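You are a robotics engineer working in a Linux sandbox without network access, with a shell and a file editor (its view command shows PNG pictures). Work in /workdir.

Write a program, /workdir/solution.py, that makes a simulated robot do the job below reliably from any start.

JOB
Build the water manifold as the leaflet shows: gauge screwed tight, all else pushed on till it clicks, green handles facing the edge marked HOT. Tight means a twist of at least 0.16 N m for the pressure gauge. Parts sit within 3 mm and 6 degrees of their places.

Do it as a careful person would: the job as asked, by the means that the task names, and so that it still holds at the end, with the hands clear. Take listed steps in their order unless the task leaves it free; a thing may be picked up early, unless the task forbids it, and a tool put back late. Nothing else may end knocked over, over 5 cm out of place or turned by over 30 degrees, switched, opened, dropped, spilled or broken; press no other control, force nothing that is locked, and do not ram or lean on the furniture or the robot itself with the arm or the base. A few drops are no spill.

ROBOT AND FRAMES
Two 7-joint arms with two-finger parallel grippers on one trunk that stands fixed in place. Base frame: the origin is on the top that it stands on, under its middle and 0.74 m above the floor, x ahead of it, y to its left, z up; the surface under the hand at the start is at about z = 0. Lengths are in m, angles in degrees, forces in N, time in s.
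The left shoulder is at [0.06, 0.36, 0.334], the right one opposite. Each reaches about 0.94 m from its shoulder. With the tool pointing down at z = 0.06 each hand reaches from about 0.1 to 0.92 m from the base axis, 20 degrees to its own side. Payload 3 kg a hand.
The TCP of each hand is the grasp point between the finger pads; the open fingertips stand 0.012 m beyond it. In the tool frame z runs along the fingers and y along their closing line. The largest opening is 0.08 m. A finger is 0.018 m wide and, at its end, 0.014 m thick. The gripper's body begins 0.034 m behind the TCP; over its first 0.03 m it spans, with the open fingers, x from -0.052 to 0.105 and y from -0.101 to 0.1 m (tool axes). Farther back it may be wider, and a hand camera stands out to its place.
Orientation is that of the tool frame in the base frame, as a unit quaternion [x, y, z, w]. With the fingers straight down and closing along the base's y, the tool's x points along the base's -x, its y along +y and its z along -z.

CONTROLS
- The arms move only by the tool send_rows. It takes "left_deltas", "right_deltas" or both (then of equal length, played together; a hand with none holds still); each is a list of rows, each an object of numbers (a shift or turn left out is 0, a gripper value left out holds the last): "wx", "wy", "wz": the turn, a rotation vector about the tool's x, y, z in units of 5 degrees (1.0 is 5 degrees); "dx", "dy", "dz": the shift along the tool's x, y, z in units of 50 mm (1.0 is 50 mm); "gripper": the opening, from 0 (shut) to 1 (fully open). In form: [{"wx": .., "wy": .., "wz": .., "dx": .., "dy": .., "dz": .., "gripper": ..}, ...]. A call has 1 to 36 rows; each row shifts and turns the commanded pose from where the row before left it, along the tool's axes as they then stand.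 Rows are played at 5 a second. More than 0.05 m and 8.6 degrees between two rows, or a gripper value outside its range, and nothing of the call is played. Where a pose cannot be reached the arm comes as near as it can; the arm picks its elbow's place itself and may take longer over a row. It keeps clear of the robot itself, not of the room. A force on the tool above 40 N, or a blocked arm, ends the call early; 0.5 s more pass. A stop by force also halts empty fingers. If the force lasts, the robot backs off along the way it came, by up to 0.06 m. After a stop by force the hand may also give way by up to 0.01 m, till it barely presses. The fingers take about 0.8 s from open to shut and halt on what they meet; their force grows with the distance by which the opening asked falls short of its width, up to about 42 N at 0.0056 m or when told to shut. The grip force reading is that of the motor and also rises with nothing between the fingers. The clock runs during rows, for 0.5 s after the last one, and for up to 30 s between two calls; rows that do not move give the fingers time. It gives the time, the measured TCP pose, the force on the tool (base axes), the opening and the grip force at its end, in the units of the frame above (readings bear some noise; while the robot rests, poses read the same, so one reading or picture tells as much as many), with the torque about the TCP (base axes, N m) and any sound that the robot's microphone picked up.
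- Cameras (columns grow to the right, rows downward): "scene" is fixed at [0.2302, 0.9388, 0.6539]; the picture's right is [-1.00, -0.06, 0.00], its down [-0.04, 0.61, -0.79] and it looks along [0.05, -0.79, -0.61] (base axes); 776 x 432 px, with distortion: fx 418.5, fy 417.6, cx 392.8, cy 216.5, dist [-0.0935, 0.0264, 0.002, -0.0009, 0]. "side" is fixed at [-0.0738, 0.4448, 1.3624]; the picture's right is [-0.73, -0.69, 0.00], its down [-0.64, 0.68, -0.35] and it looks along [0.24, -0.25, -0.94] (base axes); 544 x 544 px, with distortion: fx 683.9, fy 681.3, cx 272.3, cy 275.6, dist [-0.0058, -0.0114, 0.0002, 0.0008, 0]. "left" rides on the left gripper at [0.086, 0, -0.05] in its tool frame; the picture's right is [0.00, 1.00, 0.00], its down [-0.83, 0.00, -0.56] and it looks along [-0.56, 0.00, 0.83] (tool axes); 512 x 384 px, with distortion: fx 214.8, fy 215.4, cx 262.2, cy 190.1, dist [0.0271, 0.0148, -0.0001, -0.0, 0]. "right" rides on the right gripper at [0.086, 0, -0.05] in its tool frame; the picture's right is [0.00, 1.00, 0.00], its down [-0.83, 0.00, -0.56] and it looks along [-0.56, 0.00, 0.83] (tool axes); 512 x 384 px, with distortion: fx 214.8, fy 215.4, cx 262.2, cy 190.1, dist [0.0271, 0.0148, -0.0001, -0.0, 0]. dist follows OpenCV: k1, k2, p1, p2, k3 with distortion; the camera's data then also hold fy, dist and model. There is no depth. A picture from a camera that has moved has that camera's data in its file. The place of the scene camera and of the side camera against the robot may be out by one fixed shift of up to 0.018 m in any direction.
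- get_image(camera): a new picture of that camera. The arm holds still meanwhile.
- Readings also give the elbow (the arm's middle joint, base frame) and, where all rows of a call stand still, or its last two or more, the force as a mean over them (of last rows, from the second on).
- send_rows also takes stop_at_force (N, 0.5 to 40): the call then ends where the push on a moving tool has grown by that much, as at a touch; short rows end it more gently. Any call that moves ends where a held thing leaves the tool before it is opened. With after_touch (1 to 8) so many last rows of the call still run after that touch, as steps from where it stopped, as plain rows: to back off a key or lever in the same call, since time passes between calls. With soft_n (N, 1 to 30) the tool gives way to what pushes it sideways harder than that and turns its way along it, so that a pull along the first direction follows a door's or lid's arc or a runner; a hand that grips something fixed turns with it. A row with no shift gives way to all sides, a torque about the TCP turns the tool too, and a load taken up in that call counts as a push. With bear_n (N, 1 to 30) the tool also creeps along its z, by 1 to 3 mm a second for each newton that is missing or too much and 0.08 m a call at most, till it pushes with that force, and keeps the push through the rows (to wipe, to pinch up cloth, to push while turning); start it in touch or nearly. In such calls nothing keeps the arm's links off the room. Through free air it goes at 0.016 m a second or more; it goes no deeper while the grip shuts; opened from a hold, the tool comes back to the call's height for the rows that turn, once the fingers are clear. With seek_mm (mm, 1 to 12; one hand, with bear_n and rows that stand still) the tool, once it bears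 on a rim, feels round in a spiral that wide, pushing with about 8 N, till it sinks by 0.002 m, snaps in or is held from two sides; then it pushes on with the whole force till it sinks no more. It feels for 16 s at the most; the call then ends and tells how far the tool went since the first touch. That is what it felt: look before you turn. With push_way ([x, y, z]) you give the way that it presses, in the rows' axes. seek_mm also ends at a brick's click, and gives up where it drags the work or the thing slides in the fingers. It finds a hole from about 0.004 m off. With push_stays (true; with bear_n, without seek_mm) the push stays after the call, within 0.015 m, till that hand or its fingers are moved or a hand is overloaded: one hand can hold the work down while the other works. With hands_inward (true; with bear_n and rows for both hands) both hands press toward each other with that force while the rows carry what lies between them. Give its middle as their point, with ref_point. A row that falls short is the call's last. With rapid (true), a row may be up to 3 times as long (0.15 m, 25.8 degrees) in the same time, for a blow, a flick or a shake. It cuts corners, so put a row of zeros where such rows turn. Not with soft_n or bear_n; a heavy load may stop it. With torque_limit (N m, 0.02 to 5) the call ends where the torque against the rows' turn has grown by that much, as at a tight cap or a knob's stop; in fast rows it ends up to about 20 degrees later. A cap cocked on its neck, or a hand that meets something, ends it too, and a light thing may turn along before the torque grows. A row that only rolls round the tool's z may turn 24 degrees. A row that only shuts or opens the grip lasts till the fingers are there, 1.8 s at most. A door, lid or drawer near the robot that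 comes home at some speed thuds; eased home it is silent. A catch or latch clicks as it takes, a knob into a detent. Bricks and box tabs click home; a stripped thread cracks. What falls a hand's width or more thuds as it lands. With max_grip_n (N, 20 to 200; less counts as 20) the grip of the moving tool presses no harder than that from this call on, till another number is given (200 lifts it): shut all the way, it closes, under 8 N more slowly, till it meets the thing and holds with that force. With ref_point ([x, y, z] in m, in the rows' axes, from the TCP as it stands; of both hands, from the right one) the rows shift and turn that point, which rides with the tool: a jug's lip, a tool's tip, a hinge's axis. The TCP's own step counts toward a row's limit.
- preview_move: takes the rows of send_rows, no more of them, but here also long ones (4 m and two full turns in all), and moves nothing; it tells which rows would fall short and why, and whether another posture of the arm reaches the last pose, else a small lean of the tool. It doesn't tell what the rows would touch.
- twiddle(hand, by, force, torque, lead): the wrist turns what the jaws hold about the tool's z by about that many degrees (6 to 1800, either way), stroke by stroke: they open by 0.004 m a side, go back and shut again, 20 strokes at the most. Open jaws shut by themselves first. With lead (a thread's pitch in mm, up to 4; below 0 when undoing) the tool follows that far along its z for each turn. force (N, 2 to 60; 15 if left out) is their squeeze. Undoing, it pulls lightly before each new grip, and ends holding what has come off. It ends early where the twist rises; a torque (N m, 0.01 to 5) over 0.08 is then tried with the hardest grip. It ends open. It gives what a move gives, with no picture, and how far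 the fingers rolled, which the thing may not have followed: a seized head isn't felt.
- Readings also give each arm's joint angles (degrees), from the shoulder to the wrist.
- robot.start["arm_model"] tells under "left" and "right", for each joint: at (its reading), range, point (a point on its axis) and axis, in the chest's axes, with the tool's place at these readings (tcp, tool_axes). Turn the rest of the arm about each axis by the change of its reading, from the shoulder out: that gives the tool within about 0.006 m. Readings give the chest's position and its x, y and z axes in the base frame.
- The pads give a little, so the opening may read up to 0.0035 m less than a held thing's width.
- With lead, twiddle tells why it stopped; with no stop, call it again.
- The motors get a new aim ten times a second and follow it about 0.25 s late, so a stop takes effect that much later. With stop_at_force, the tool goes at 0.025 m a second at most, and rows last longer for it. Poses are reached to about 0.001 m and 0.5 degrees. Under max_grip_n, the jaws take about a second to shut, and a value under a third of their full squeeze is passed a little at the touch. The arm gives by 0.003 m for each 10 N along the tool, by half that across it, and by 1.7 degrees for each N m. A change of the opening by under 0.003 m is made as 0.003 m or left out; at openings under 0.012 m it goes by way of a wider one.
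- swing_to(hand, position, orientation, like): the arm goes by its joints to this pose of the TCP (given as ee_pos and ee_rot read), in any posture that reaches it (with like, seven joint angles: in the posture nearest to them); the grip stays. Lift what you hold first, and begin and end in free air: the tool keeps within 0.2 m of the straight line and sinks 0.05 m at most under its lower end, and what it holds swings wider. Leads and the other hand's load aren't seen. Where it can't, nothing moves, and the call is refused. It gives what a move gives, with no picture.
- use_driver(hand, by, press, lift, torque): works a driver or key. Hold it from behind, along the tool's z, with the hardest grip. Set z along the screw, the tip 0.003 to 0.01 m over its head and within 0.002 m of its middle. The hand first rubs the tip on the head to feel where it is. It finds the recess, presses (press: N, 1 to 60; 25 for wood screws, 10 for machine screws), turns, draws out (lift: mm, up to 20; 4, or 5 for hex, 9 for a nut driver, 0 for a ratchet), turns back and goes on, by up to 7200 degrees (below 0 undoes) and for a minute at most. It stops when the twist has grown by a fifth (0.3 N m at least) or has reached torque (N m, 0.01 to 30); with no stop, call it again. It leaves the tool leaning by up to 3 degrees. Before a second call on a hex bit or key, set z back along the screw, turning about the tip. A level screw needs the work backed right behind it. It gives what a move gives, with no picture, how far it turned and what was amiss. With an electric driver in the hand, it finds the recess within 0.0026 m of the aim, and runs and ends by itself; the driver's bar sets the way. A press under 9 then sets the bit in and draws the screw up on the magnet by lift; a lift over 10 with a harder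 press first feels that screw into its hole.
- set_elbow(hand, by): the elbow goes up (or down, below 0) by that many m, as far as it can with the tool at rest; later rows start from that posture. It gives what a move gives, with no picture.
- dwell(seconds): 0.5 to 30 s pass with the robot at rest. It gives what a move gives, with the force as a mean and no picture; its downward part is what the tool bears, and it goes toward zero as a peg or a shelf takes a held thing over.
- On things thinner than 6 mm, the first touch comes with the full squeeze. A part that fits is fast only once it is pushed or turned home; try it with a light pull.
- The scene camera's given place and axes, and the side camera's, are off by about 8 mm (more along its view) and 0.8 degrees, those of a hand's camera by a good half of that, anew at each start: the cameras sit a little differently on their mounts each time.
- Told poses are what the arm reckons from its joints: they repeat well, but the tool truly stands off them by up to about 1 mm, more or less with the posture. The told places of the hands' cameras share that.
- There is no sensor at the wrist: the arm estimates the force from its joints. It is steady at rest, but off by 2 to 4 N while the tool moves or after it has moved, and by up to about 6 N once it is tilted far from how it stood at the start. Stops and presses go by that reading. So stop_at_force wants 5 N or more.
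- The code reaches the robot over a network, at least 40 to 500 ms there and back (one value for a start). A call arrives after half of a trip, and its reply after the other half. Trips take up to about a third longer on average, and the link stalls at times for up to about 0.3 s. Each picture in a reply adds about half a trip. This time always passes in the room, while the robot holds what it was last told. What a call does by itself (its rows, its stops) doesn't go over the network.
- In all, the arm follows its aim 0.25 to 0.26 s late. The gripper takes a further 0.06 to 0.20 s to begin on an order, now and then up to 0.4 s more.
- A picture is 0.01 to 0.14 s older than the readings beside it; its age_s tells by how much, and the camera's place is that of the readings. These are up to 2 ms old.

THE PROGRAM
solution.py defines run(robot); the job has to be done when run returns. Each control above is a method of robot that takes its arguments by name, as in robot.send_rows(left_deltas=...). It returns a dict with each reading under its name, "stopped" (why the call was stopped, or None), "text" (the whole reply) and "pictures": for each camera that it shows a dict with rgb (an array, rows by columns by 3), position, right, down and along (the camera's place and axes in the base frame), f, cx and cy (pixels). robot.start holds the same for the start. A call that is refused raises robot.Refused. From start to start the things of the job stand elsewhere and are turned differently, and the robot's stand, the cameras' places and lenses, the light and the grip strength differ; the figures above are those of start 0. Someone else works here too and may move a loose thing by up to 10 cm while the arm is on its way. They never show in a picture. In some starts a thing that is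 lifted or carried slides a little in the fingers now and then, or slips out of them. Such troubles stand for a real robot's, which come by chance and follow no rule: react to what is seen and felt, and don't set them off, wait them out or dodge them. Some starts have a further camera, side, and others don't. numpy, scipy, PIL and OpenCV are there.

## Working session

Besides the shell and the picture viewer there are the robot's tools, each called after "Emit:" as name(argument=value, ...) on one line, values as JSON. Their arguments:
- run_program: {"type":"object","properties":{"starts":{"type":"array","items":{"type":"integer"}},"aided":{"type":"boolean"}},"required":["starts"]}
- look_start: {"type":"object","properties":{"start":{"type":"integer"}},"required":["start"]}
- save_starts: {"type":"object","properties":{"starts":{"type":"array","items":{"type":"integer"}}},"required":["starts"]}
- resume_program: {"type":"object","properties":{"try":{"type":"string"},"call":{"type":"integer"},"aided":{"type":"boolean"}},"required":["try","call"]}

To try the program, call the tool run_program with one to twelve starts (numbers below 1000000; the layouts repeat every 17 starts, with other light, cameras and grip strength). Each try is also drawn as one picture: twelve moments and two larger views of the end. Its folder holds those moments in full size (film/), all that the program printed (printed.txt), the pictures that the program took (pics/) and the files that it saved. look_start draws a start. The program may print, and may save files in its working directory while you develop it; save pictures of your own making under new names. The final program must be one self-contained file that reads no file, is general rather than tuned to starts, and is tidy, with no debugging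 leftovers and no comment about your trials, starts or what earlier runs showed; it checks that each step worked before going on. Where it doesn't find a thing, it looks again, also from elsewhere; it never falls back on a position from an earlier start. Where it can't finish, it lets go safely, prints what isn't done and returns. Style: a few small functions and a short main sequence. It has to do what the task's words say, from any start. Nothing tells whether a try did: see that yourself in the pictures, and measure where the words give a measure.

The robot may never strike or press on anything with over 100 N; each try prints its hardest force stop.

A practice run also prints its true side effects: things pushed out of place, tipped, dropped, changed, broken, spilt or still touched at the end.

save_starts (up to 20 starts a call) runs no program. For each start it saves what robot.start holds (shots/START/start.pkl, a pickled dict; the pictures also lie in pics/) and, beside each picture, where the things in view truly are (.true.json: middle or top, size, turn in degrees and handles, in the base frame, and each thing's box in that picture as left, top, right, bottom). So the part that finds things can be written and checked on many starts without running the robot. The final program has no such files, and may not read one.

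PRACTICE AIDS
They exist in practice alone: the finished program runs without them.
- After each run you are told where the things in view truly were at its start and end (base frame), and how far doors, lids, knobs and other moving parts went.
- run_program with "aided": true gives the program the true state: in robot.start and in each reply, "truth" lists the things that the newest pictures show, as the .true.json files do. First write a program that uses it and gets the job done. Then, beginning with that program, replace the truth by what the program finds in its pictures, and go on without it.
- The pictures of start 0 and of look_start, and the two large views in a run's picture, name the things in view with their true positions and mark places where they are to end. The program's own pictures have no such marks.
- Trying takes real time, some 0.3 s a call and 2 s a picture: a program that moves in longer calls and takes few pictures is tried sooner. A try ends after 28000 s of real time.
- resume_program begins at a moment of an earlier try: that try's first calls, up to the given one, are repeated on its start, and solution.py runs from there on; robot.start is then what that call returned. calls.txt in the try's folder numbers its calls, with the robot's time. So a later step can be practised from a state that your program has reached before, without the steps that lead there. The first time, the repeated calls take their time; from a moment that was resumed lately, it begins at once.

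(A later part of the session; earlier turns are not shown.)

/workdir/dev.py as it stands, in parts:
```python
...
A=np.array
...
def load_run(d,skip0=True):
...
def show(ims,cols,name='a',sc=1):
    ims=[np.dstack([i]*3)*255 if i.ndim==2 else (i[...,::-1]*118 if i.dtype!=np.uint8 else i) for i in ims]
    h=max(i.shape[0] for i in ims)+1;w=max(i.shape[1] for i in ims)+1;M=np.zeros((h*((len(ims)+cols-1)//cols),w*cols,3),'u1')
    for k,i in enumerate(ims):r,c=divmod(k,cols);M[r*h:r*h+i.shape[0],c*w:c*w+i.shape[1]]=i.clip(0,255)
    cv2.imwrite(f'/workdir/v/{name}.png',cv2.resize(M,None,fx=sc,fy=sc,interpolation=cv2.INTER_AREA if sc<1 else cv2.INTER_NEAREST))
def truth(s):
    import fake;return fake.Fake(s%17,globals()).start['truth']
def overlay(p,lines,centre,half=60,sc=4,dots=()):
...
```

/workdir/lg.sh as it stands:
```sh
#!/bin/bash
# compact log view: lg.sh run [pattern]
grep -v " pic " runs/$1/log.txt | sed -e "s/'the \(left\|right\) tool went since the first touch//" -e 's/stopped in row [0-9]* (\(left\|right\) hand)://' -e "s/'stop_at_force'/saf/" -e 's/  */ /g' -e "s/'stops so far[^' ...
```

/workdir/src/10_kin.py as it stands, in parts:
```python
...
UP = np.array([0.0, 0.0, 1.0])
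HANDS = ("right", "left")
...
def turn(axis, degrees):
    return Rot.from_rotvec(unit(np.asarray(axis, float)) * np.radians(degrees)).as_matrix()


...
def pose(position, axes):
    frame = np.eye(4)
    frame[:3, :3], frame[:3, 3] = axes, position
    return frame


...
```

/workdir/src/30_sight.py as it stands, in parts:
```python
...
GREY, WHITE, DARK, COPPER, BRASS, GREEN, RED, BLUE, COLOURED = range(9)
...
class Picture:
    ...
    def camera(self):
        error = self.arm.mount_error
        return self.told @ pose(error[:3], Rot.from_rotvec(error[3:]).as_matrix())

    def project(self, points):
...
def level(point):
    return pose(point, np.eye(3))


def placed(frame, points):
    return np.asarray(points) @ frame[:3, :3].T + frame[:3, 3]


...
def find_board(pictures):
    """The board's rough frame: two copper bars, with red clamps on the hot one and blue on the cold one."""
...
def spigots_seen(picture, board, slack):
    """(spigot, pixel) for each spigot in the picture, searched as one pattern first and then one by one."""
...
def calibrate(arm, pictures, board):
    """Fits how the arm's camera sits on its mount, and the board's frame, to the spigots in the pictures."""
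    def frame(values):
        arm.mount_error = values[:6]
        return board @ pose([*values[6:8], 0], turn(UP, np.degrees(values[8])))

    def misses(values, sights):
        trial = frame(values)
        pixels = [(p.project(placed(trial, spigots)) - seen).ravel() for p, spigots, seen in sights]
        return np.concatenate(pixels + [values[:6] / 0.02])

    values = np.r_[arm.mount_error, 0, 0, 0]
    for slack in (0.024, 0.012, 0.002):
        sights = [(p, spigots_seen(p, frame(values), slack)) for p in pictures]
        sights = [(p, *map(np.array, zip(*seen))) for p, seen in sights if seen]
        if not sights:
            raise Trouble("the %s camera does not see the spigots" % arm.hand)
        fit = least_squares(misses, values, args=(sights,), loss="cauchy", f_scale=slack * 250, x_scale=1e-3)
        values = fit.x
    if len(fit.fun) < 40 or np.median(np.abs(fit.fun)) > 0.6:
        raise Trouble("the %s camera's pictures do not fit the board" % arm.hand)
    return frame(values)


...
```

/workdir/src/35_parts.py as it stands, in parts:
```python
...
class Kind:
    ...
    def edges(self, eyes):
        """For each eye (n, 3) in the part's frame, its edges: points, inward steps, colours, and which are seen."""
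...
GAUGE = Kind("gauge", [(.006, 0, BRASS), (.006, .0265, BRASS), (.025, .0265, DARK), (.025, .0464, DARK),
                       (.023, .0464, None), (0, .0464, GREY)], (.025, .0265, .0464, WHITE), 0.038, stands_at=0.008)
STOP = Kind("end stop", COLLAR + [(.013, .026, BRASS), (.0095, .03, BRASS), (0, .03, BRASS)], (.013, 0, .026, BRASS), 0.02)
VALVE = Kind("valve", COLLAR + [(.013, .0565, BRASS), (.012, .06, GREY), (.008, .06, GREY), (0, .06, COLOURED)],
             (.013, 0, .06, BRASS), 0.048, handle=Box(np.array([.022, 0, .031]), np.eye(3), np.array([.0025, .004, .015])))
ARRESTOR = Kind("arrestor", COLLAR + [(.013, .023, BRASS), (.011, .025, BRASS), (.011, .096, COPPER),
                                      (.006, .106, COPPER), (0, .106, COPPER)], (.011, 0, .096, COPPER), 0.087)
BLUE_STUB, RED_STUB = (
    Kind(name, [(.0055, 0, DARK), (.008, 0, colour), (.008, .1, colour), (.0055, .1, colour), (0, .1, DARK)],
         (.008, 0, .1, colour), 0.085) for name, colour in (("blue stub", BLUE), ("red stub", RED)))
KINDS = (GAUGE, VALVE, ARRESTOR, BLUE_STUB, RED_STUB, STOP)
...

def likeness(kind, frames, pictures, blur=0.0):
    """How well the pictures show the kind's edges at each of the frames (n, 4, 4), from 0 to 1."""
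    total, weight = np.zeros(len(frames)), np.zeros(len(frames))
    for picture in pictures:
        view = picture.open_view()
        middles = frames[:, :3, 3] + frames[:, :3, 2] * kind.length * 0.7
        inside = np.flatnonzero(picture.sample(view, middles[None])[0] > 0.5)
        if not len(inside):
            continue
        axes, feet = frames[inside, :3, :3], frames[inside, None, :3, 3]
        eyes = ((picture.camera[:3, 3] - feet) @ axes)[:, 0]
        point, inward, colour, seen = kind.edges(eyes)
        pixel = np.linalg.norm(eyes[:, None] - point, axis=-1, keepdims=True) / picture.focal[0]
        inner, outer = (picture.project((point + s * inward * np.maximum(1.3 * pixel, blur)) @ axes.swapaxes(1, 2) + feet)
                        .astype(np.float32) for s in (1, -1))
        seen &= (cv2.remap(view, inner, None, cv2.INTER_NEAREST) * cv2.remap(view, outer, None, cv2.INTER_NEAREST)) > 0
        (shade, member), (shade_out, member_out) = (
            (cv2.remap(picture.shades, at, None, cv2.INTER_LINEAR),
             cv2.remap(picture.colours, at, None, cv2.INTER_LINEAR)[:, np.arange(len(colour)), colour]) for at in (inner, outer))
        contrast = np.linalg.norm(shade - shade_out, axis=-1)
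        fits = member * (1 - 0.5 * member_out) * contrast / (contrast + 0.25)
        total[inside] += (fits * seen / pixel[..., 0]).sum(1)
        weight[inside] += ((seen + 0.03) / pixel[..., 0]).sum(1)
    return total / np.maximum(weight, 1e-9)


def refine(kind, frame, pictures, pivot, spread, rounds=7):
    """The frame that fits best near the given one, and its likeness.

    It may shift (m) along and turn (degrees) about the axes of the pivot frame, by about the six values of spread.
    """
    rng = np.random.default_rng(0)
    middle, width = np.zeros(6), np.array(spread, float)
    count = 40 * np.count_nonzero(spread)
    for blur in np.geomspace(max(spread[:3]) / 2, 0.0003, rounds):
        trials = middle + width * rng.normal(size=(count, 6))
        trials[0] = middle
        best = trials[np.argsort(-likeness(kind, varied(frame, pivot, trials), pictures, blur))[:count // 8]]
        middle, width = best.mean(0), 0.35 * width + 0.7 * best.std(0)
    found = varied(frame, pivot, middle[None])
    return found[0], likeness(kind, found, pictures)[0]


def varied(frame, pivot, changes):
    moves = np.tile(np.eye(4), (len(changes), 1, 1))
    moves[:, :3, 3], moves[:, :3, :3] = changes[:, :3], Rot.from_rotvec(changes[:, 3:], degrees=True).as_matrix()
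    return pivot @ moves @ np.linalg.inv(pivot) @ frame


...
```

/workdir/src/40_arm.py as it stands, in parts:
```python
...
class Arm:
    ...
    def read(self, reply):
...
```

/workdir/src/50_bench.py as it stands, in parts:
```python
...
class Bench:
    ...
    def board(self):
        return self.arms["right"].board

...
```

```bash
cd /workdir; for r in 7 8 9 12 35 36; do echo "== $r"; ./lg.sh 017_start$r "TROUB|NO PLAN|REF |pushed False|DROP|over 40|above 40|left the tool|Trouble" 330; done
```

```text
== 7
53 swin l t117 [487.1 -67.4 246.1] F [-0.1 0.8 -1.9] w 0.0 7.8 ['heard: thud', 'stopped (left hand): the held thing left the tool']
## TROUBLE stopped (left hand): the held thing left the tool; the commanded pose is now the measured one
 raise Trouble(reply["stopped"])
<run_path>.Trouble: stopped (left hand): the held thing left the tool; the commanded pose is now the measured one
 raise Trouble("no free way for the %s arm" % self.hand)
<run_path>.Trouble: no free way for the left arm
== 8
## REF left [-2.0, 12.0, 2.0, 156.0, 146.0, -24.0, -27.0] [-9.0, -16.0, 48.0, 158.0, 106.0, 4.0, -4.0] [-0.0, -25.0, 0.0, 130.0, 0.0, 75.0, -0.0]
## NO PLAN end stop on hot port 3
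## TROUBLE the right hand met something
== 9
## TROUBLE the end stop is no longer there
## REF left [-17.0, 3.0, 9.0, 145.0, -117.0, -18.0, -105.0] [-27.0, 5.0, 49.0, 147.0, -70.0, 5.0, -54.0] [0.0, -25.0, -0.0, 130.0, -0.0, 75.0, 0.0]
## TROUBLE no room for the hand at the valve on cold port 3
== 12
## REF left [-73.0, 13.0, 64.0, 157.0, 144.0, -21.0, -35.0] [-45.0, -11.0, 73.0, 151.0, 94.0, 16.0, 2.0] [-0.0, -25.0, 0.0, 130.0, -0.0, 75.0, -0.0]
## NO PLAN end stop on hot port 3
## pushed False [0.322 0.251 3.202]
## REF left [3.0, -17.0, -50.0, 159.0, -26.0, 34.0, -13.0] [20.0, -13.0, -13.0, 120.0, 35.0, 44.0, 30.0] [0.0, -25.0, -0.0, 130.0, -0.0, 75.0, 0.0]
== 35
## REF left [-6.0, 11.0, 1.0, 158.0, 148.0, -24.0, -23.0] [-11.0, -15.0, 48.0, 159.0, 103.0, 3.0, 6.0] [0.0, -25.0, -0.0, 130.0, 0.0, 75.0, 0.0]
## pushed False [ 0.563 0.3 -0.5 ]
## pushed False [0.867 1.134 3.4 ]
## REF left [16.0, -18.0, -65.0, 158.0, -31.0, 63.0, -1.0] [22.0, -22.0, -20.0, 117.0, 15.0, 72.0, 24.0] [0.0, -25.0, -0.0, 130.0, 0.0, 75.0, -0.0]
== 36
## REF left [-50.0, -14.0, -8.0, 142.0, -129.0, -28.0, -164.0] [-44.0, -6.0, 16.0, 143.0, -99.0, -15.0, -121.0] [0.0, -25.0, -0.0, 130.0, -0.0, 75.0, 0.0]
## REF left [-38.0, -6.0, 10.0, 143.0, -101.0, -14.0, -120.0] [-38.0, 1.0, 39.0, 144.0, -69.0, -2.0, -79.0] [0.0, -25.0, -0.0, 130.0, -0.0, 75.0, 0.0]
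## pushed False [ 1.869 -3.619 18.502]
```

```bash
cd /workdir; cat > slides.py <<'EOF'
import sys,re
for r in sys.argv[1:]:
    cur=None;k=0
    for l in open(f'runs/{r}/log.txt'):
        if l.startswith('## move'):cur=l[8:].strip();k=0;prev=None
        m=re.match(r'## load (\S+) \[(.*?)\] \[(.*?)\] TRUE \[(.*?)\] (\S*) tilt (\S+)',l)
        if m:
            d=[float(x) for x in m[4].split()];k+=1
            if prev and (max(abs(a-b) for a,b in zip(d,prev))>2 or int(m[6])>2):print(r,cur,k,'prev',prev,l[8:].strip())
            prev=d
EOF
python slides.py 017_start{8,9,12,35,36} | sed 's/  */ /g'
```

```text
017_start12 left red stub on hot port 5 3 prev [-0.6, -1.0, -0.7] 0.389 [ 1.304 1.082 -0.65 ] [ 0. -5.784 0. ] TRUE [0. 1.1 0.3] tilt 0
017_start36 left red stub on hot port 5 3 prev [-0.9, 0.3, -0.4] 0.414 [ 2.939 0.552 -0.068] [ 0. -6.628 -0. ] TRUE [ 3.8 -0.1 -1. ] tilt 3
```

```bash
cd /workdir; ./lg.sh 017_start7 | sed -n 1,22p | cut -c1-220; echo; ./lg.sh 017_start36 | tail -12; echo; ./lg.sh 017_start36 "tool (was|rose|reach)|40 N|too" 260; ./lg.sh 017_start35 | grep -B4 -A2 "pushed False"; ./lg.sh 017_start9 | grep -B3 -A4 "no longer" | cut -c1-400
```

```text
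## stock [('gau', 369, -194), ('val', 297, -56), ('val', 103, 28), ('val', 199, -54), ('val', 115, -107), ('val', 398, -58), ('val', 288, -117), ('arr', 235, -195), ('arr', 301, -194), ('blu', 230, 53
## move left gauge on cold port 6
42 send l g0.83 t98 [375.5 560.2 191.6] F [-1.4 1. -0.8] w 0.066 0.0 
## hover gauge 0.373 [ 0.369 -0.194 0.008] [ 0.37 -0.194 0.008] | est [ 370.4 -193.7 8. ] 90.0 true arrestor [ 300. -195. 53.] -98.0
47 send l t105 [ 370.3 -193.4 101. ] F [-1. 0.4 -0.6] w 0.066 0.0 
48 send l {saf: 12} t108 [ 370.6 -193.8 45.6] F [-0.9 0.9 -0.4] w 0.066 0.0 
49 send l g0.00 t110 [ 370.6 -193.8 45.9] F [-0.8 1.2 -0.4] w 0.0492 35.5 
## load 0.322 [-0.012 0.422 -0.29 ] [ 0. -0.553 0. ]
51 send l {saf: 12} t114 [ 370.5 -193.6 100.9] F [-0.8 0.3 -2.2] w 0.0492 35.9 
## load 0.426 [ 0.625 0.621 -0.254] [ 0. -1.568 0. ]
53 swin l t117 [487.1 -67.4 246.1] F [-0.1 0.8 -1.9] w 0.0 7.8 ['heard: thud', 'stopped (left hand): the held thing left the tool']
## TROUBLE stopped (left hand): the held thing left the tool; the commanded pose is now the measured one
54 send l g1.00 t119 [486.8 -67.9 245.8] F [-0.3 1. -1.7] w 0.0796 0.1 
56 send l t121 [486.7 -67.9 285.5] F [ 0.1 0. -2.6] w 0.0796 0.0 
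58 send l t123 [486.6 -67.5 325.1] F [-0.5 0.6 -1.6] w 0.0796 0.0 
Traceback (most recent call last):
 File "solution.py", line 1098, in run
 fit(move)
 ~~~^^^^^^
 File "solution.py", line 1077, in fit
 (screw_in if place.kind is GAUGE else push_on)(arm, place)
 ~~~~~~~~~~~~~~~~~~~~~~~~~~~~~~~~~~~~~~~~~~~~~~^^^^^^^^^^^^

## load 0.404 [ 1.962 -0.449 -1.066] [ 0. -5.618 0. ] TRUE [-0.9 0.3 -0.4] tilt 0
## load 0.414 [ 2.939 0.552 -0.068] [ 0. -6.628 -0. ] TRUE [ 3.8 -0.1 -1. ] tilt 3
420 send l {saf: 12} t838 [267.1 103.2 209.4] F [-0.6 2.3 -0.2] w 0.0151 40.4 
421 send l {saf: 8} t840 [267.4 102.6 205.8] F [-2. -0.8 -1.1] w 0.0151 39.7 [' FORCE']
422 send l {'bear_n': 30, 'seek_mm': 4} t857 [267.4 102.2 205.2] F [-3. 1.2 7.4] w 0.0151 39.8 [: [0.0, -0.0009, -0.0007]']
423 send l {saf: 35} t860 [269.2 99.8 204.6] F [-1.1 -1.6 4.5] w 0.0151 40.1 [' the force on the tool passed its limit at 44 N (the readings are from after the stop)']
## pushed False [ 1.869 -3.619 18.502]
424 send l t860 [269.1 100.1 207.3] F [-2.1 -1.1 -0.6] w 0.0151 40.1 
425 send l g0.40 t862 [269.2 100.1 207.3] F [-2.1 -1.1 -0.6] w 0.032 0.1 
426 send l t862 [268.7 100.2 256.3] F [-2.1 0. -0.6] w 0.032 0.1 ['heard: thud']
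## fitted red stub on hot port 5 0.018
cpu 89

195 send l {saf: 35} t453 [364.2 160.4 107.2] F [-2.9 -0.5 2.3] w 0.0257 40.0 ['heard: snap', ' the force on the tool passed its limit at 45 N (the readings are from after the stop)']
381 send l {saf: 35} t780 [267.4 276.6 184.6] F [-2.3 1.4 1. ] w 0.0151 40.3 ['heard: snap', ' the force on the tool passed its limit at 43 N (the readings are from after the stop)']
423 send l {saf: 35} t860 [269.2 99.8 204.6] F [-1.1 -1.6 4.5] w 0.0151 40.1 [' the force on the tool passed its limit at 44 N (the readings are from after the stop)']
## load 0.507 [-1.335 -0.496 0.997] [-0. 1.83 -0. ] TRUE [ 0.5 -0.1 1. ] tilt 0
134 send l {saf: 12} t350 [266.5 45. 103.6] F [ 0.4 -0.4 0.9] w 0.0262 36.2 
135 send l {saf: 8} t352 [266.4 44.9 89.8] F [0.1 0.4 1.2] w 0.0262 35.9 
136 send l {saf: 35} t355 [266.6 45.1 79.5] F [-0.9 0.5 -0.3] w 0.0262 36.4 [' FORCE']
## pushed False [ 0.563 0.3 -0.5 ]
137 send l t356 [266.6 44.8 82.7] F [-0.9 0.4 -0.1] w 0.0262 35.8 
138 send l g0.52 t357 [266.7 44.8 82.7] F [-0.7 0.4 0.3] w 0.0422 0.1 
--
## load 0.401 [ 0.602 0.055 -0.823] [0. 1.416 0.43 ] TRUE [1.1 0.1 0.2] 1 tilt 0
156 send r {saf: 12} t385 [362.1 277.2 130.5] F [-0.3 0. -0.8] w 0.0258 35.8 
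157 send r {saf: 8} t387 [361.8 277.3 119.9] F [-1.1 -1.2 4.4] w 0.0258 35.8 
158 send r {saf: 35} t390 [363. 278. 110.9] F [ -5.6 -11.9 28.3] w 0.0258 35.9 
## pushed False [0.867 1.134 3.4 ]
159 send r t391 [362.5 277.7 111. ] F [-1.3 1.2 -4.9] w 0.0258 36.0 
160 send r g0.52 t393 [362.6 277.9 111.2] F [-0.1 0.4 -0.3] w 0.0418 0.0 
## move left end stop on cold port 5
62 send l g0.52 t243 [362.5 45.4 146.4] F [ 2.3 1.5 -0.6] w 0.0417 0.0 
## hover end stop 0.0 [0.393 0.433 0. ] [0.392 0.433 0. ] | est [391.8 433.3 0. ] 90.0 true end stop [298. 436. 15.] -75.0
## TROUBLE the end stop is no longer there
67 send l t252 [392.7 431.9 150.6] F [ 2.2 -0.8 -1. ] w 0.0417 0.1 
## stock [('val', 294, -65), ('val', 446, -111), ('val', 208, -55), ('val', 468, -24), ('val', 153, 33), ('val', 281, -127), ('arr', 234, -195), ('arr', 300, -194), ('blu', 229, 529), ('blu', 340, 529
## move left end stop on cold port 5
82 send l g0.52 t278 [375.5 559.7 191.1] F [ 0.1 0.5 -1.4] w 0.0417 0.0 
```

View /workdir/runs/017_start7/film.png

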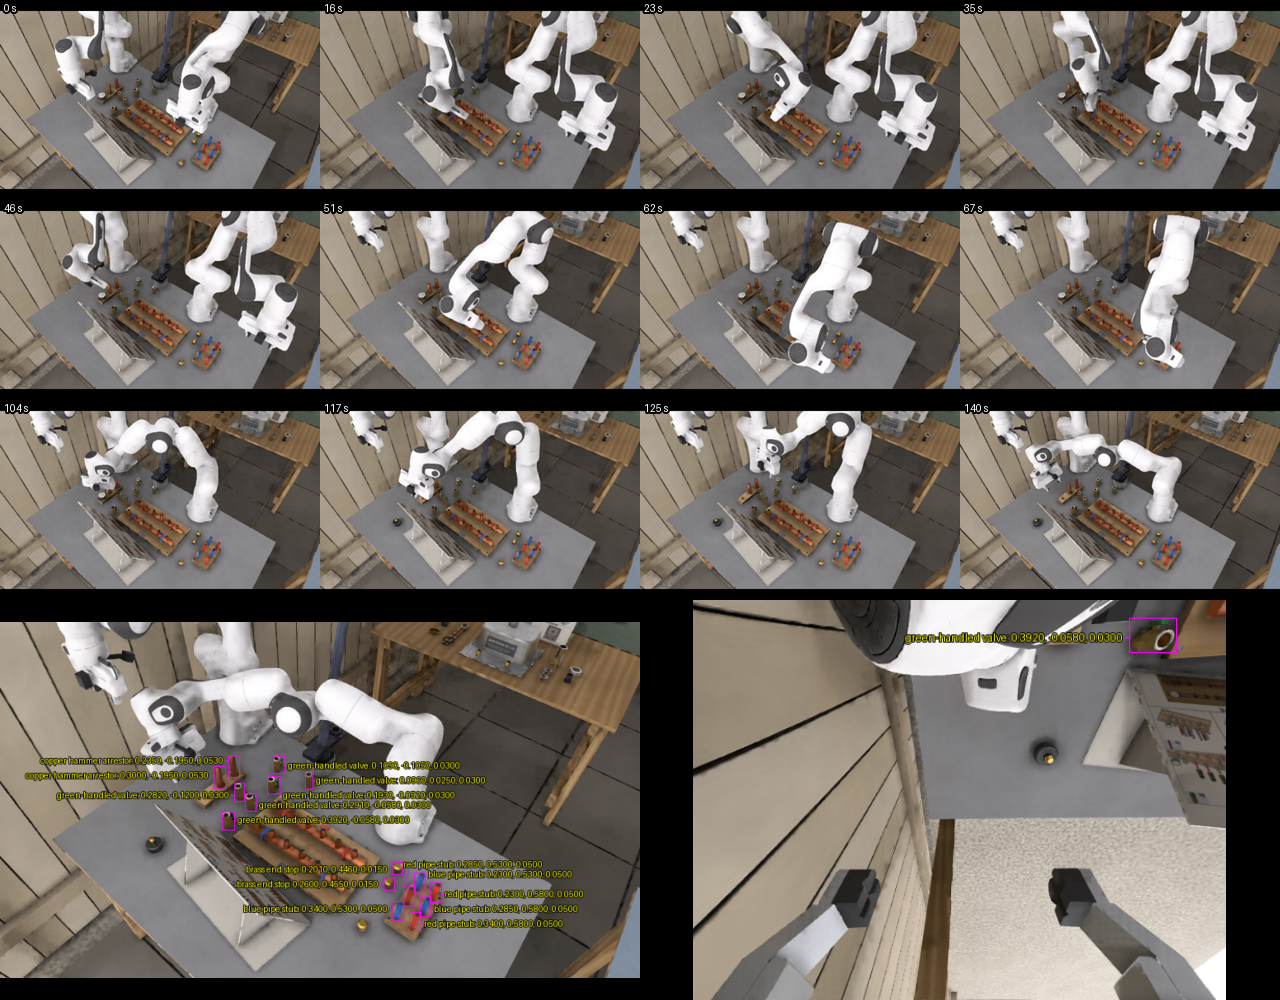

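```bash
cd /workdir; cat > ih.py <<'EOF'
"""collect in-hand pictures with true poses from aided runs"""
from dev import *
import re,os
def load(run):
    d='runs/'+run;arms,P=load_run(d)
    if not os.path.exists(d+'/cal.pkl'):
        b=level(A([.315,.19,0]));cal={}
        for h in HANDS:
            ps=[p for p in P[:17] if p.arm.hand==h][:7 if h=='right' else 4];cal[h]=(calibrate(arms[h],ps,b),arms[h].mount_error.copy())
        pickle.dump(cal,open(d+'/cal.pkl','wb'))
    for h,(b,e) in pickle.load(open(d+'/cal.pkl','rb')).items():arms[h].mount_error=e;arms[h].board=b
    T={n:t for n,name,t in pickle.load(open(d+'/truth.pkl','rb'))}
    w={'left':.08,'right':.08};mv='';last=None
    for l in open(d+'/log.txt'):
        if l.startswith('## move'):mv=l[8:].strip()
        m=re.match(r'(\d+) (send|twid|swin) ([lr]) .* w (\S+) ',l)
        if m:w['left' if m[3]=='l' else 'right']=float(m[4])
        m=re.match(r'(\d+) pic (\d+) (\w+)',l)
        if m:
            last=P[int(m[2])-1];last.opening=w[m[3]];last.truth=T.get(int(m[1]),[]);last.move=mv;last.what=''
        m=re.match(r'## (load|hover|fitted)',l)
        if m:last.what=m[1]
    return arms,P
if __name__=='__main__':
    ims=[]
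    for run in('017_start36','017_start12'):
        arms,P=load(run);L=[p for p in P if p.what=='load' and 'stub' in p.move]
        for p in L[-3:]+L[1:3]:
            ims.append(cv2.resize(cv2.imread(p.name)[150:380,200:320],None,fx=2.6,fy=2.6,interpolation=cv2.INTER_CUBIC))
    show(ims,5)
EOF
python ih.py
```

```text
(no output)
```

View /workdir/v/a.png

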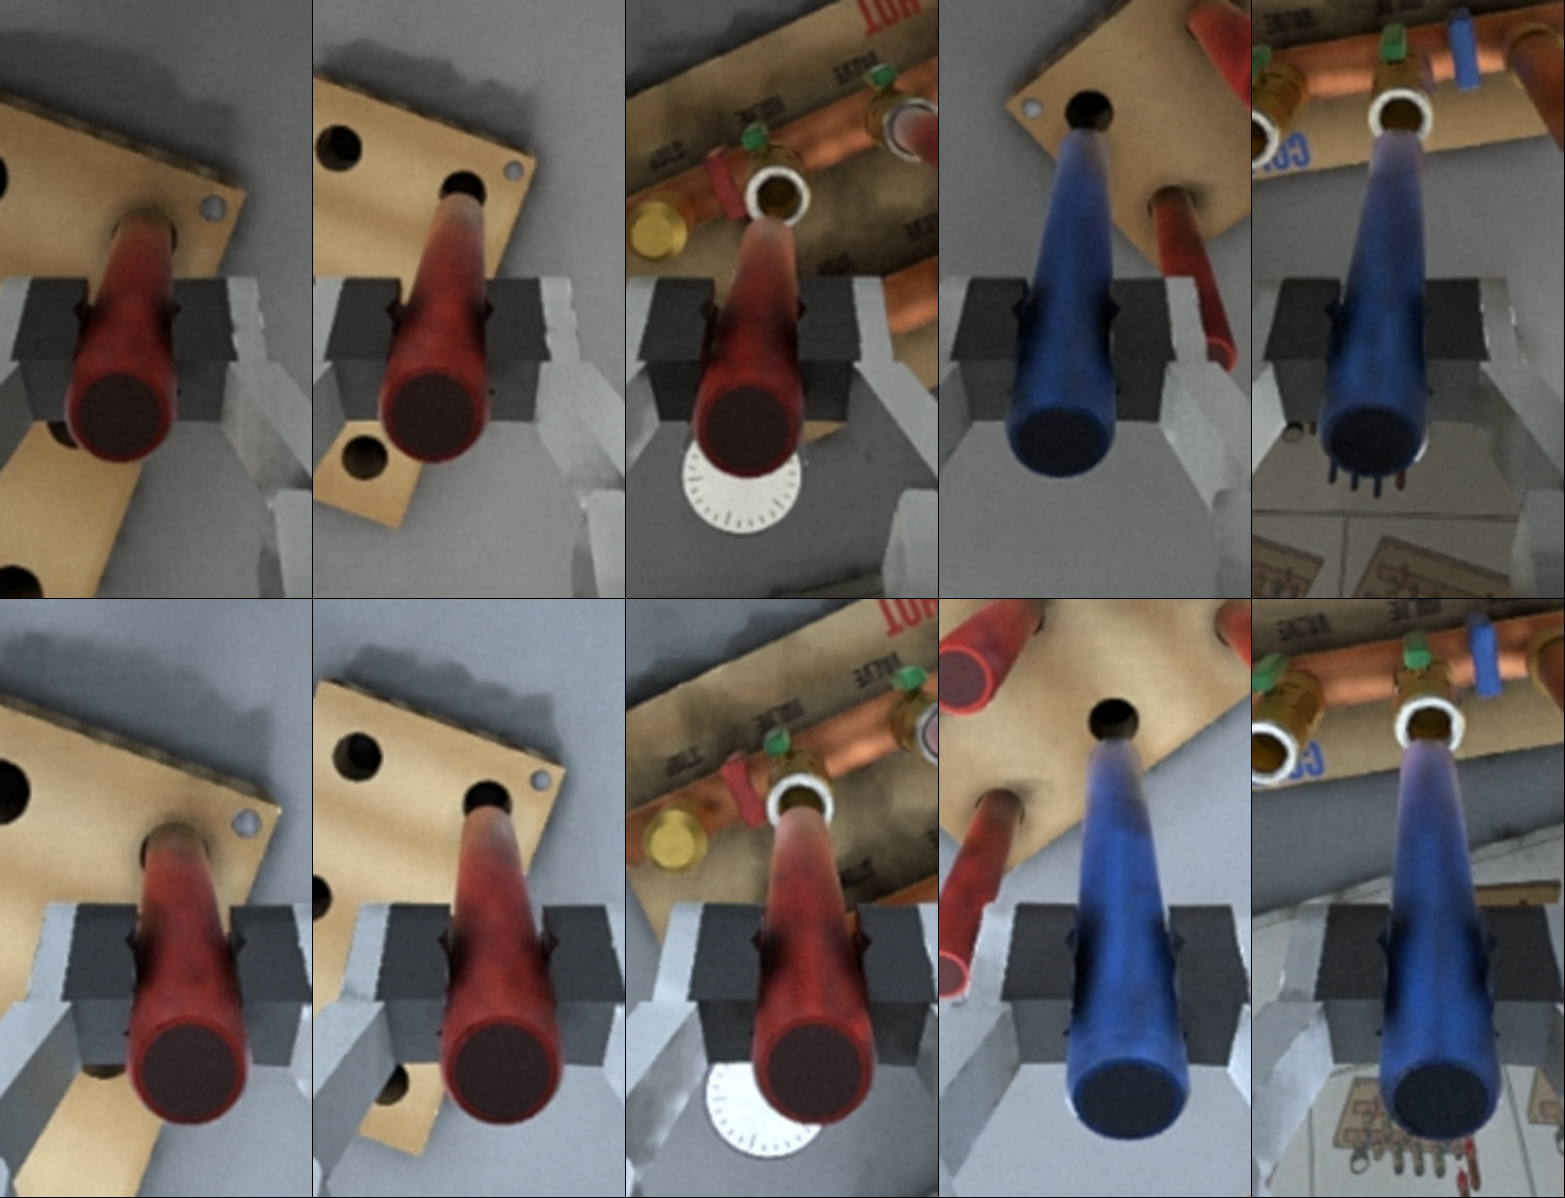

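```bash
cd /workdir; cat >> ih.py <<'EOF'
def kind_of(p):return next(k for k in KINDS if k.name in p.move)
def true_frame(p,ref=None):
    k=kind_of(p);tcp=p.tool[:3,3]
    if k is GAUGE:return level(tcp-k.grip_at*UP),0
    ts=[t for t in p.truth if all(w in t['name'] for w in k.name.split()) and np.linalg.norm(A(t['centre'])[:2]-tcp[:2])<.015]
    if not ts:return None,0
    t=ts[0];R=turn(UP,t['yaw']-90);c=A(t['centre'])-.0055*R[:,0]*(k is VALVE)-k.length/2*UP
    return pose(c,R),t.get('tilt',0)
def model_overlay(p,k,F,half=62,sc=5):
    eye=((p.camera[:3,3]-F[:3,3])@F[:3,:3])[None];pt,inw,col,seen=k.edges(eye)
    return overlay(p,[],placed(F,[0,0,k.length*.62]),half,sc,dots=[(placed(F,pt[0][seen[0]]),(255,255,0))])
EOF
cat > t.py <<'EOF'
from ih import *
ims=[]
for run in('017_start35','017_start12'):
    arms,P=load(run)
    for k in (VALVE,STOP,ARRESTOR,BLUE_STUB):
        L=[p for p in P if p.what=='load' and k.name in p.move and true_frame(p)[0] is not None]
        p=L[1];F,_=true_frame(p);ims.append(model_overlay(p,k,F,72,3)[:,60:-60].repeat(1,0))
show([cv2.resize(i,None,fx=1.3,fy=1.3,interpolation=cv2.INTER_CUBIC) for i in ims],4)
EOF
python t.py
```

```text
(no output)
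```

View /workdir/v/a.png

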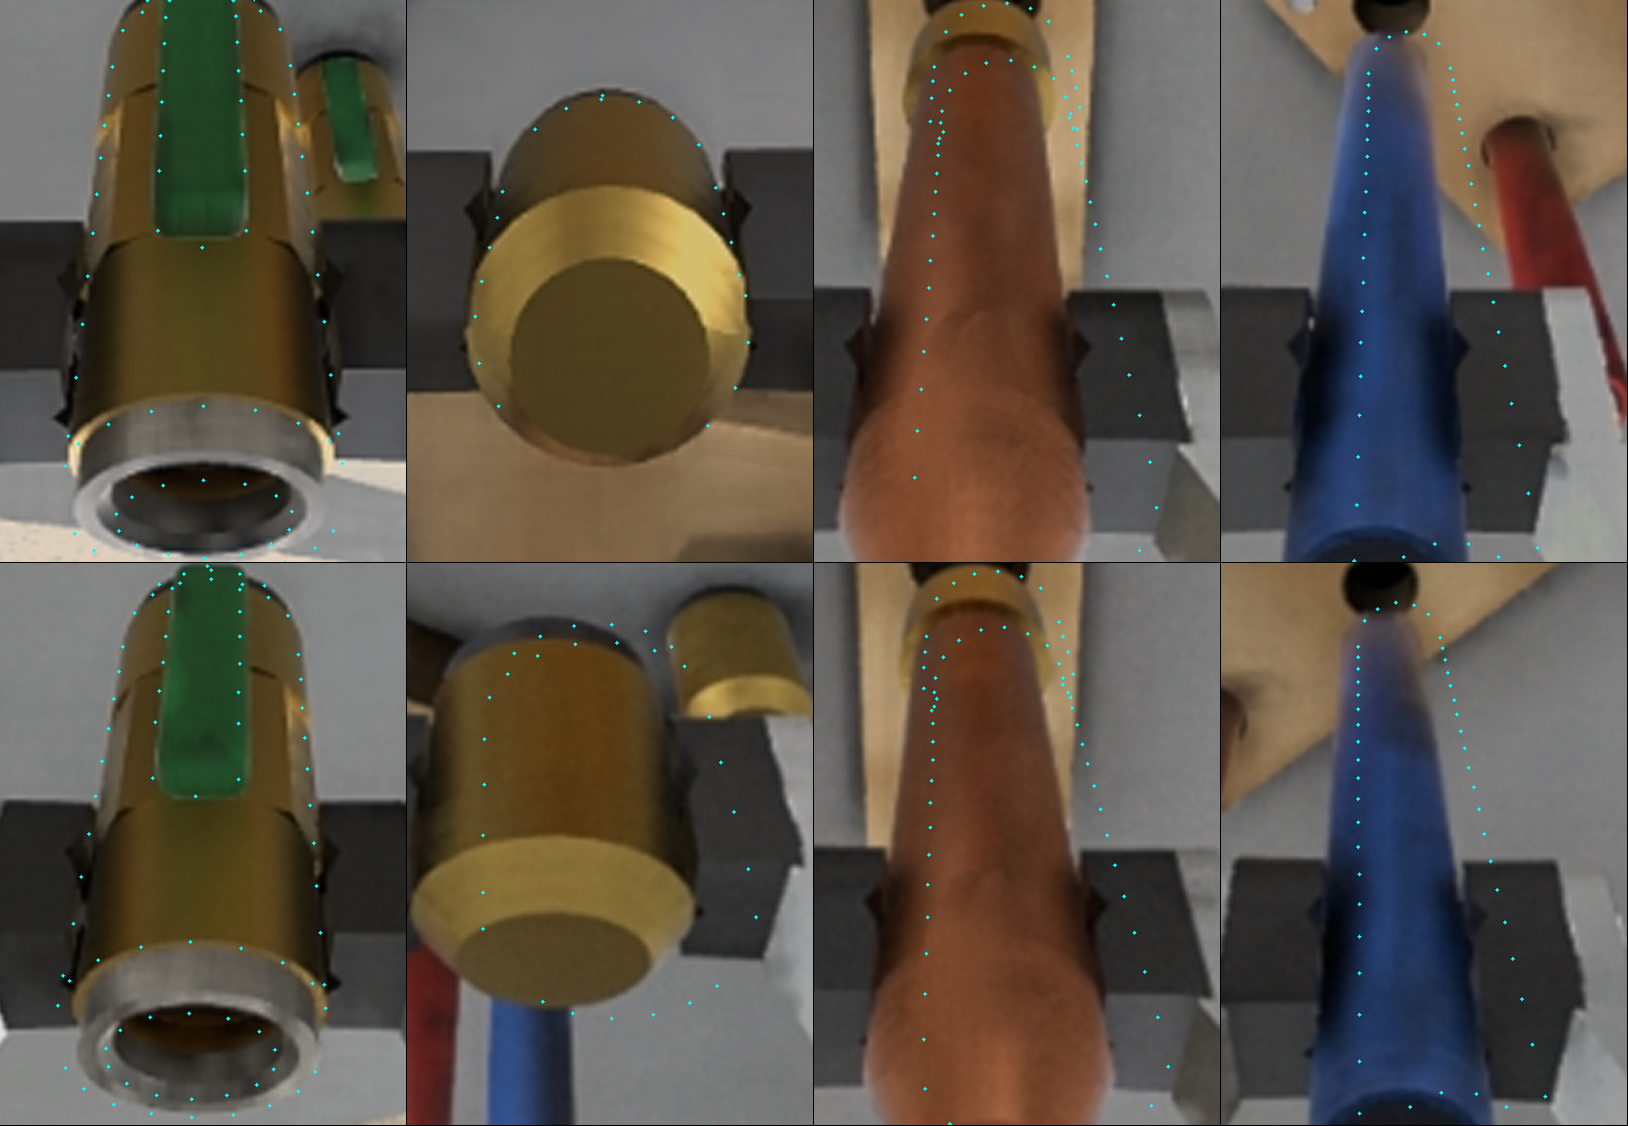

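```bash
cd /workdir; cat > t.py <<'EOF'
from ih import *
for run in('017_start35','017_start12'):
    arms,P=load(run)
    print([(p.arm.hand[0],p.move[:1]) for p in P[:20]])
    for h in HANDS:print(h,arms[h].mount_error*1e3,arms[h].board[:3,3])
    for k in (ARRESTOR,BLUE_STUB):
        L=[p for p in P if p.what=='load' and k.name in p.move and true_frame(p)[0] is not None]
        p=L[1];F,_=true_frame(p);print(p.name,p.arm.hand,p.tool[:3,3],F[:3,3],p.move)
EOF
python t.py; grep -A12 "move left arrestor" runs/017_start12/log.txt | head -14 | cut -c1-150; cat runs/017_start12/pics/000_left.json | head -c 900
```

```text
[('r', ''), ('r', ''), ('r', ''), ('r', ''), ('r', ''), ('r', ''), ('r', ''), ('r', ''), ('r', ''), ('r', ''), ('l', ''), ('l', ''), ('l', ''), ('l', ''), ('l', ''), ('l', ''), ('l', 'l'), ('l', 'l'), ('l', 'l'), ('l', 'l')]
right [-0.316 -4.66   4.087  1.91   7.438  0.131] [0.314 0.19  0.   ]
left [-0.092 -2.468  5.39   1.738 -3.71  65.34 ] [0.311 0.19  0.   ]
runs/017_start35/pics/308_left.png left [ 0.3   -0.196  0.142] [ 0.3   -0.195  0.055] left arrestor on cold port 1
runs/017_start35/pics/352_left.png left [0.339 0.528 0.14 ] [0.34  0.53  0.055] left blue stub on cold port 2
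[('r', ''), ('r', ''), ('r', ''), ('r', ''), ('r', ''), ('r', ''), ('r', ''), ('r', ''), ('r', ''), ('r', ''), ('l', ''), ('l', ''), ('l', ''), ('l', ''), ('l', ''), ('l', ''), ('l', 'l'), ('l', 'l'), ('l', 'l'), ('l', 'l')]
right [ 3.563  0.618  1.163  1.025  0.45  -6.006] [0.315 0.191 0.   ]
left [ -3.309  -1.237   4.55    7.678 -20.194  70.939] [0.311 0.191 0.   ]
runs/017_start12/pics/273_left.png left [ 0.301 -0.194  0.142] [ 0.3   -0.194  0.055] left arrestor on cold port 1
runs/017_start12/pics/318_left.png left [0.286 0.581 0.14 ] [0.285 0.58  0.055] left blue stub on cold port 2
## move left arrestor on cold port 1
234 send l  g0.47 t532 [266.2 103.7 155.8] F [ 0.6 -1.6 -0.5] w 0.0376 0.0 
236 pic 62 left
## hover arrestor 0.413 [ 0.301 -0.194  0.   ] [ 0.3   -0.195  0.   ] | est [ 300.3 -195.2    0. ] 90.0 true arrestor [ 300. -195.   53.] -98.0
237 send l   t536 [ 300.1 -195.5  142.2] F [ 0.7 -1.7  0.9] w 0.0376 0.1 
238 send l {'stop_at_force': 12}  t539 [ 300.5 -195.6   87.2] F [ 0.6 -2.   1.1] w 0.0376 0.1 
239 send l  g0.00 t540 [ 300.5 -195.6   87.2] F [ 0.7 -2.2  1.2] w 0.0213 35.9 
240 pic 63 left
## load 0.376 [-0.407  1.035 -1.173] [-0.     0.214 -0.   ] TRUE [-0.3  0.8 -0. ]  tilt 0
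241 send l {'stop_at_force': 12}  t544 [ 300.7 -195.1  141.8] F [-0.4 -1.8  0.6] w 0.0213 35.4 
242 pic 64 left
## load 0.396 [ 0.263  1.073 -1.495] [-0.     1.838  0.   ] TRUE [-0.5  1.3  0.4]  tilt 0
245 pic 65 left
{"position": [0.3939, 0.4705, 0.4024], "right": [0.0015, 1.0, 0.0002], "down": [0.8269, -0.0014, 0.5623], "along": [0.5623, -0.0006, -0.8269], "f": 214.8, "cx": 262.2, "cy": 190.1, "fy": 215.4, "dist": [0.0271, 0.0148, -0.0001, -0.0, 0], "model": "radial", "age_s": 0.046}
```

```bash
cd /workdir; cat > t.py <<'EOF'
from ih import *
for run in('017_start35','017_start12'):
    arms,P=load_run('runs/'+run);L=[p for p in P[:16] if p.arm.hand=='left'];a=arms['left']
    print([p.name[-13:] for p in L],[p.camera[:3,3].round(2).tolist() for p in L])
    for n in (3,4):
        a.mount_error=np.zeros(6);b=calibrate(a,L[:n],level(A([.315,.19,0])));print(n,a.mount_error*1e3,b[:3,3],np.degrees(b[1,0]),[len(spigots_seen(p,b,.002)) for p in L])
EOF
python t.py; grep "pic" runs/017_start12/log.txt | sed -n '9,18p'; ls runs/017_start12/pics/*.png | sed -n '12,22p'
```

```text
['/036_left.png', '/039_left.png', '/042_left.png', '/045_left.png', '/047_left.png', '/049_left.png'] [[0.34, 0.24, 0.28], [0.31, 0.22, 0.25], [0.3, 0.22, 0.25], [0.43, 0.47, 0.28], [0.23, 0.47, 0.28], [0.33, 0.56, 0.28]]
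3 [ 1.333 -2.639  5.287  0.55   1.066 -1.404] [0.314 0.19  0.   ] -0.23394563410168764 [10, 8, 7, 1, 2, 0]
4 [-0.092 -2.468  5.39   1.738 -3.71  65.34 ] [0.311 0.19  0.   ] -4.049241951628045 [10, 8, 7, 1, 0, 0]
['/036_left.png', '/039_left.png', '/042_left.png', '/045_left.png', '/047_left.png', '/050_left.png'] [[0.34, 0.24, 0.28], [0.31, 0.22, 0.25], [0.3, 0.22, 0.25], [0.43, 0.47, 0.28], [0.23, 0.47, 0.28], [0.33, 0.56, 0.28]]
3 [ -1.817  -1.052   4.522   6.14  -15.237   0.193] [0.315 0.19  0.   ] -0.14445684024454797 [10, 8, 7, 1, 3, 1]
4 [ -3.309  -1.237   4.55    7.678 -20.194  70.939] [0.311 0.191 0.   ] -4.184703232168503 [10, 8, 7, 1, 0, 0]
25 pic 9 right
27 pic 10 right
30 pic 11 left
32 pic 12 left
35 pic 13 left
37 pic 14 left
39 pic 15 left
41 pic 16 left
46 pic 17 left
50 pic 18 left
runs/017_start12/pics/028_right.png
runs/017_start12/pics/030_right.png
runs/017_start12/pics/033_right.png
runs/017_start12/pics/036_left.png
runs/017_start12/pics/039_left.png
runs/017_start12/pics/042_left.png
runs/017_start12/pics/045_left.png
runs/017_start12/pics/047_left.png
runs/017_start12/pics/050_left.png
runs/017_start12/pics/057_left.png
runs/017_start12/pics/062_left.png
```

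```bash
cd /workdir; python - <<'EOF'
s=open('src/30_sight.py').read()
s=s.replace('''    def misses(values, sights):
        trial = frame(values)
        pixels = [(p.project(placed(trial, spigots)) - seen).ravel() for p, spigots, seen in sights]
        return np.concatenate(pixels + [values[:6] / 0.02])
''','''    def misses(values, sights, stray):
        trial = frame(values)
        pixels = np.concatenate([(p.project(placed(trial, spigots)) - seen).ravel() for p, spigots, seen in sights])
        return np.r_[stray * np.arctan(pixels / stray), values[:6] / 0.01]
''').replace('''for p, seen in sights if seen]''','''for p, seen in sights if len(seen) >= 3]''').replace('''args=(sights,), loss="cauchy", f_scale=slack * 250, x_scale=1e-3)''','''args=(sights, slack * 400), x_scale=1e-3)''')
open('src/30_sight.py','w').write(s)
s=open('src/35_parts.py').read()
s=s.replace('def likeness(kind, frames, pictures, blur=0.0):','def likeness(kind, frames, pictures, blur=0.0, lenient=0.0):')
s=s.replace('fits = member * (1 - 0.5 * member_out) * contrast','fits = (lenient + (1 - lenient) * member * (1 - 0.5 * member_out)) * contrast')
s=s.replace('def refine(kind, frame, pictures, pivot, spread, rounds=7):','def refine(kind, frame, pictures, pivot, spread, rounds=7, lenient=0.0):')
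s=s.replace('varied(frame, pivot, trials), pictures, blur)','varied(frame, pivot, trials), pictures, blur, lenient)')
s=s.replace('(.0055, 0, DARK), (.008, 0, colour), (.008, .1, colour), (.0055, .1, colour)','(.0064, 0, DARK), (.008, 0, colour), (.008, .1, colour), (.0064, .1, colour)')
open('src/35_parts.py','w').write(s)
EOF
rm runs/017*/cal.pkl
cat > t.py <<'EOF'
from ih import *
for d in sorted(glob.glob('runs/013_*'))+sorted(glob.glob('runs/017_*')):
    arms,P=load_run(d);o=[]
    high=P[:3];b=calibrate(arms['right'],high,find_board(high))
    for h,n in(('right',7),('left',4)):
        a=arms[h];b=calibrate(a,[p for p in P[:17] if p.arm is a][:n],b);o.append(f"{h[0]} {(a.mount_error*1e3).round(1)} {((b[:2,3]-[.315,.19])*1e3).round(1)} {np.degrees(b[1,0]):.2f}")
    print(d[5:],*o)
EOF
python t.py | sed 's/  */ /g'
```

```text
013_start17 r [ 0.2 -3.1 -0.9 8.4 -6.6 -0.3] [-1.1 0. ] -0.02 l [ 0. 2. -0.5 -5.8 -1.2 0.2] [-0.2 -0.6] -0.30
013_start18 r [ 0.5 3.6 -2.3 1.9 1.1 -4.5] [0.1 0.4] -0.08 l [ 0.7 4.3 0.4 1.7 -1.2 -0.2] [-1. 0.5] 0.07
013_start19 r [-0.2 0.4 5.2 7.3 0.5 -4.7] [-0.2 -0.9] 0.04 l [-1.4 -1.3 1.1 -8.1 7.4 0. ] [-0.1 -0.8] 0.04
013_start20 r [ 0.4 1. 6.5 -1.4 2.2 7.7] [0.3 0.1] 0.02 l [ 3.6 -3.3 -10.8 4.3 -4. 0.1] [0.7 0.3] -0.38
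013_start21 r [-6.3 4.7 1.9 3.4 -1.5 -3.9] [-0.1 -0.8] -0.07 l [-2. -0.7 0.2 5.1 1.4 -0. ] [ 0.2 -1. ] 0.38
013_start22 r [-2.3 0.1 -2.7 -0.3 2.2 3.9] [ 0.2 -0.4] -0.11 l [ 0.8 -0.3 -0.4 0.7 1.9 0.2] [-0.2 -0.5] -0.23
013_start23 r [ 4.3 1. -12.9 -1.4 -7.1 -2.6] [0.6 0. ] 0.06 l [ 0.1 -2.8 -5.2 -0.3 -6.7 -0.4] [0.7 0.5] 0.12
013_start24 r [ 0.2 4.2 4. 4.4 -8.1 2.2] [-1.1 -0. ] 0.02 l [ 0.1 5. 3.7 -0.8 -1.5 0.1] [-0.8 -0.1] 0.07
013_start27 r [-2.5 2.2 -6.8 -0.8 7.2 -1.2] [ 0.6 -0.6] -0.11 l [-0.1 -2.6 -2.7 2.5 2.5 0. ] [ 1.3 -0.4] 0.57
013_start32 r [-0.6 3.1 -4.5 -6.7 4.3 -2.6] [0.3 0.3] 0.06 l [-5.9 -2.8 3. 4.8 0.6 -0.1] [0.1 0.8] 0.18
017_start12 r [ 3.5 0.6 1.2 1. 0.5 -5.6] [0.2 0.6] 0.03 l [ -2.2 -1.2 4.3 5.5 -13.2 -0.9] [0. 0.4] -0.08
017_start35 r [-0.4 -4.6 4.1 2. 7.6 0.3] [-0.6 -0.2] 0.00 l [ 1.3 -2.7 5.3 0.3 1. -0.3] [-0.9 -0.4] -0.28
017_start36 r [-2.1 -3.3 4.9 -4.6 2.6 -1.6] [ 0.7 -0.4] -0.10 l [ 5.5 0.3 -3.7 -0.4 0.8 -0.1] [ 0.4 -0. ] -0.17
017_start7 r [ 1.2 0.6 -3.2 3.4 1.4 6. ] [0.3 0.7] 0.01 l [-0.6 1.2 3.9 4.7 -1.5 -0.9] [-0.2 1. ] 0.05
017_start8 r [ 2.5 2.3 -1. -2.1 8.9 -5.5] [0.8 0.1] -0.10 l [ 2.2 9.1 -1.1 1.4 4.2 0.1] [-0.4 0.7] 0.25
017_start9 r [-0.1 0.3 -3.1 -3.4 0.9 3.3] [-1.4 0.3] 0.12 l [-5.9 2. -2.7 -1.4 -0.4 0.2] [-0.5 -0.5] 0.07
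```

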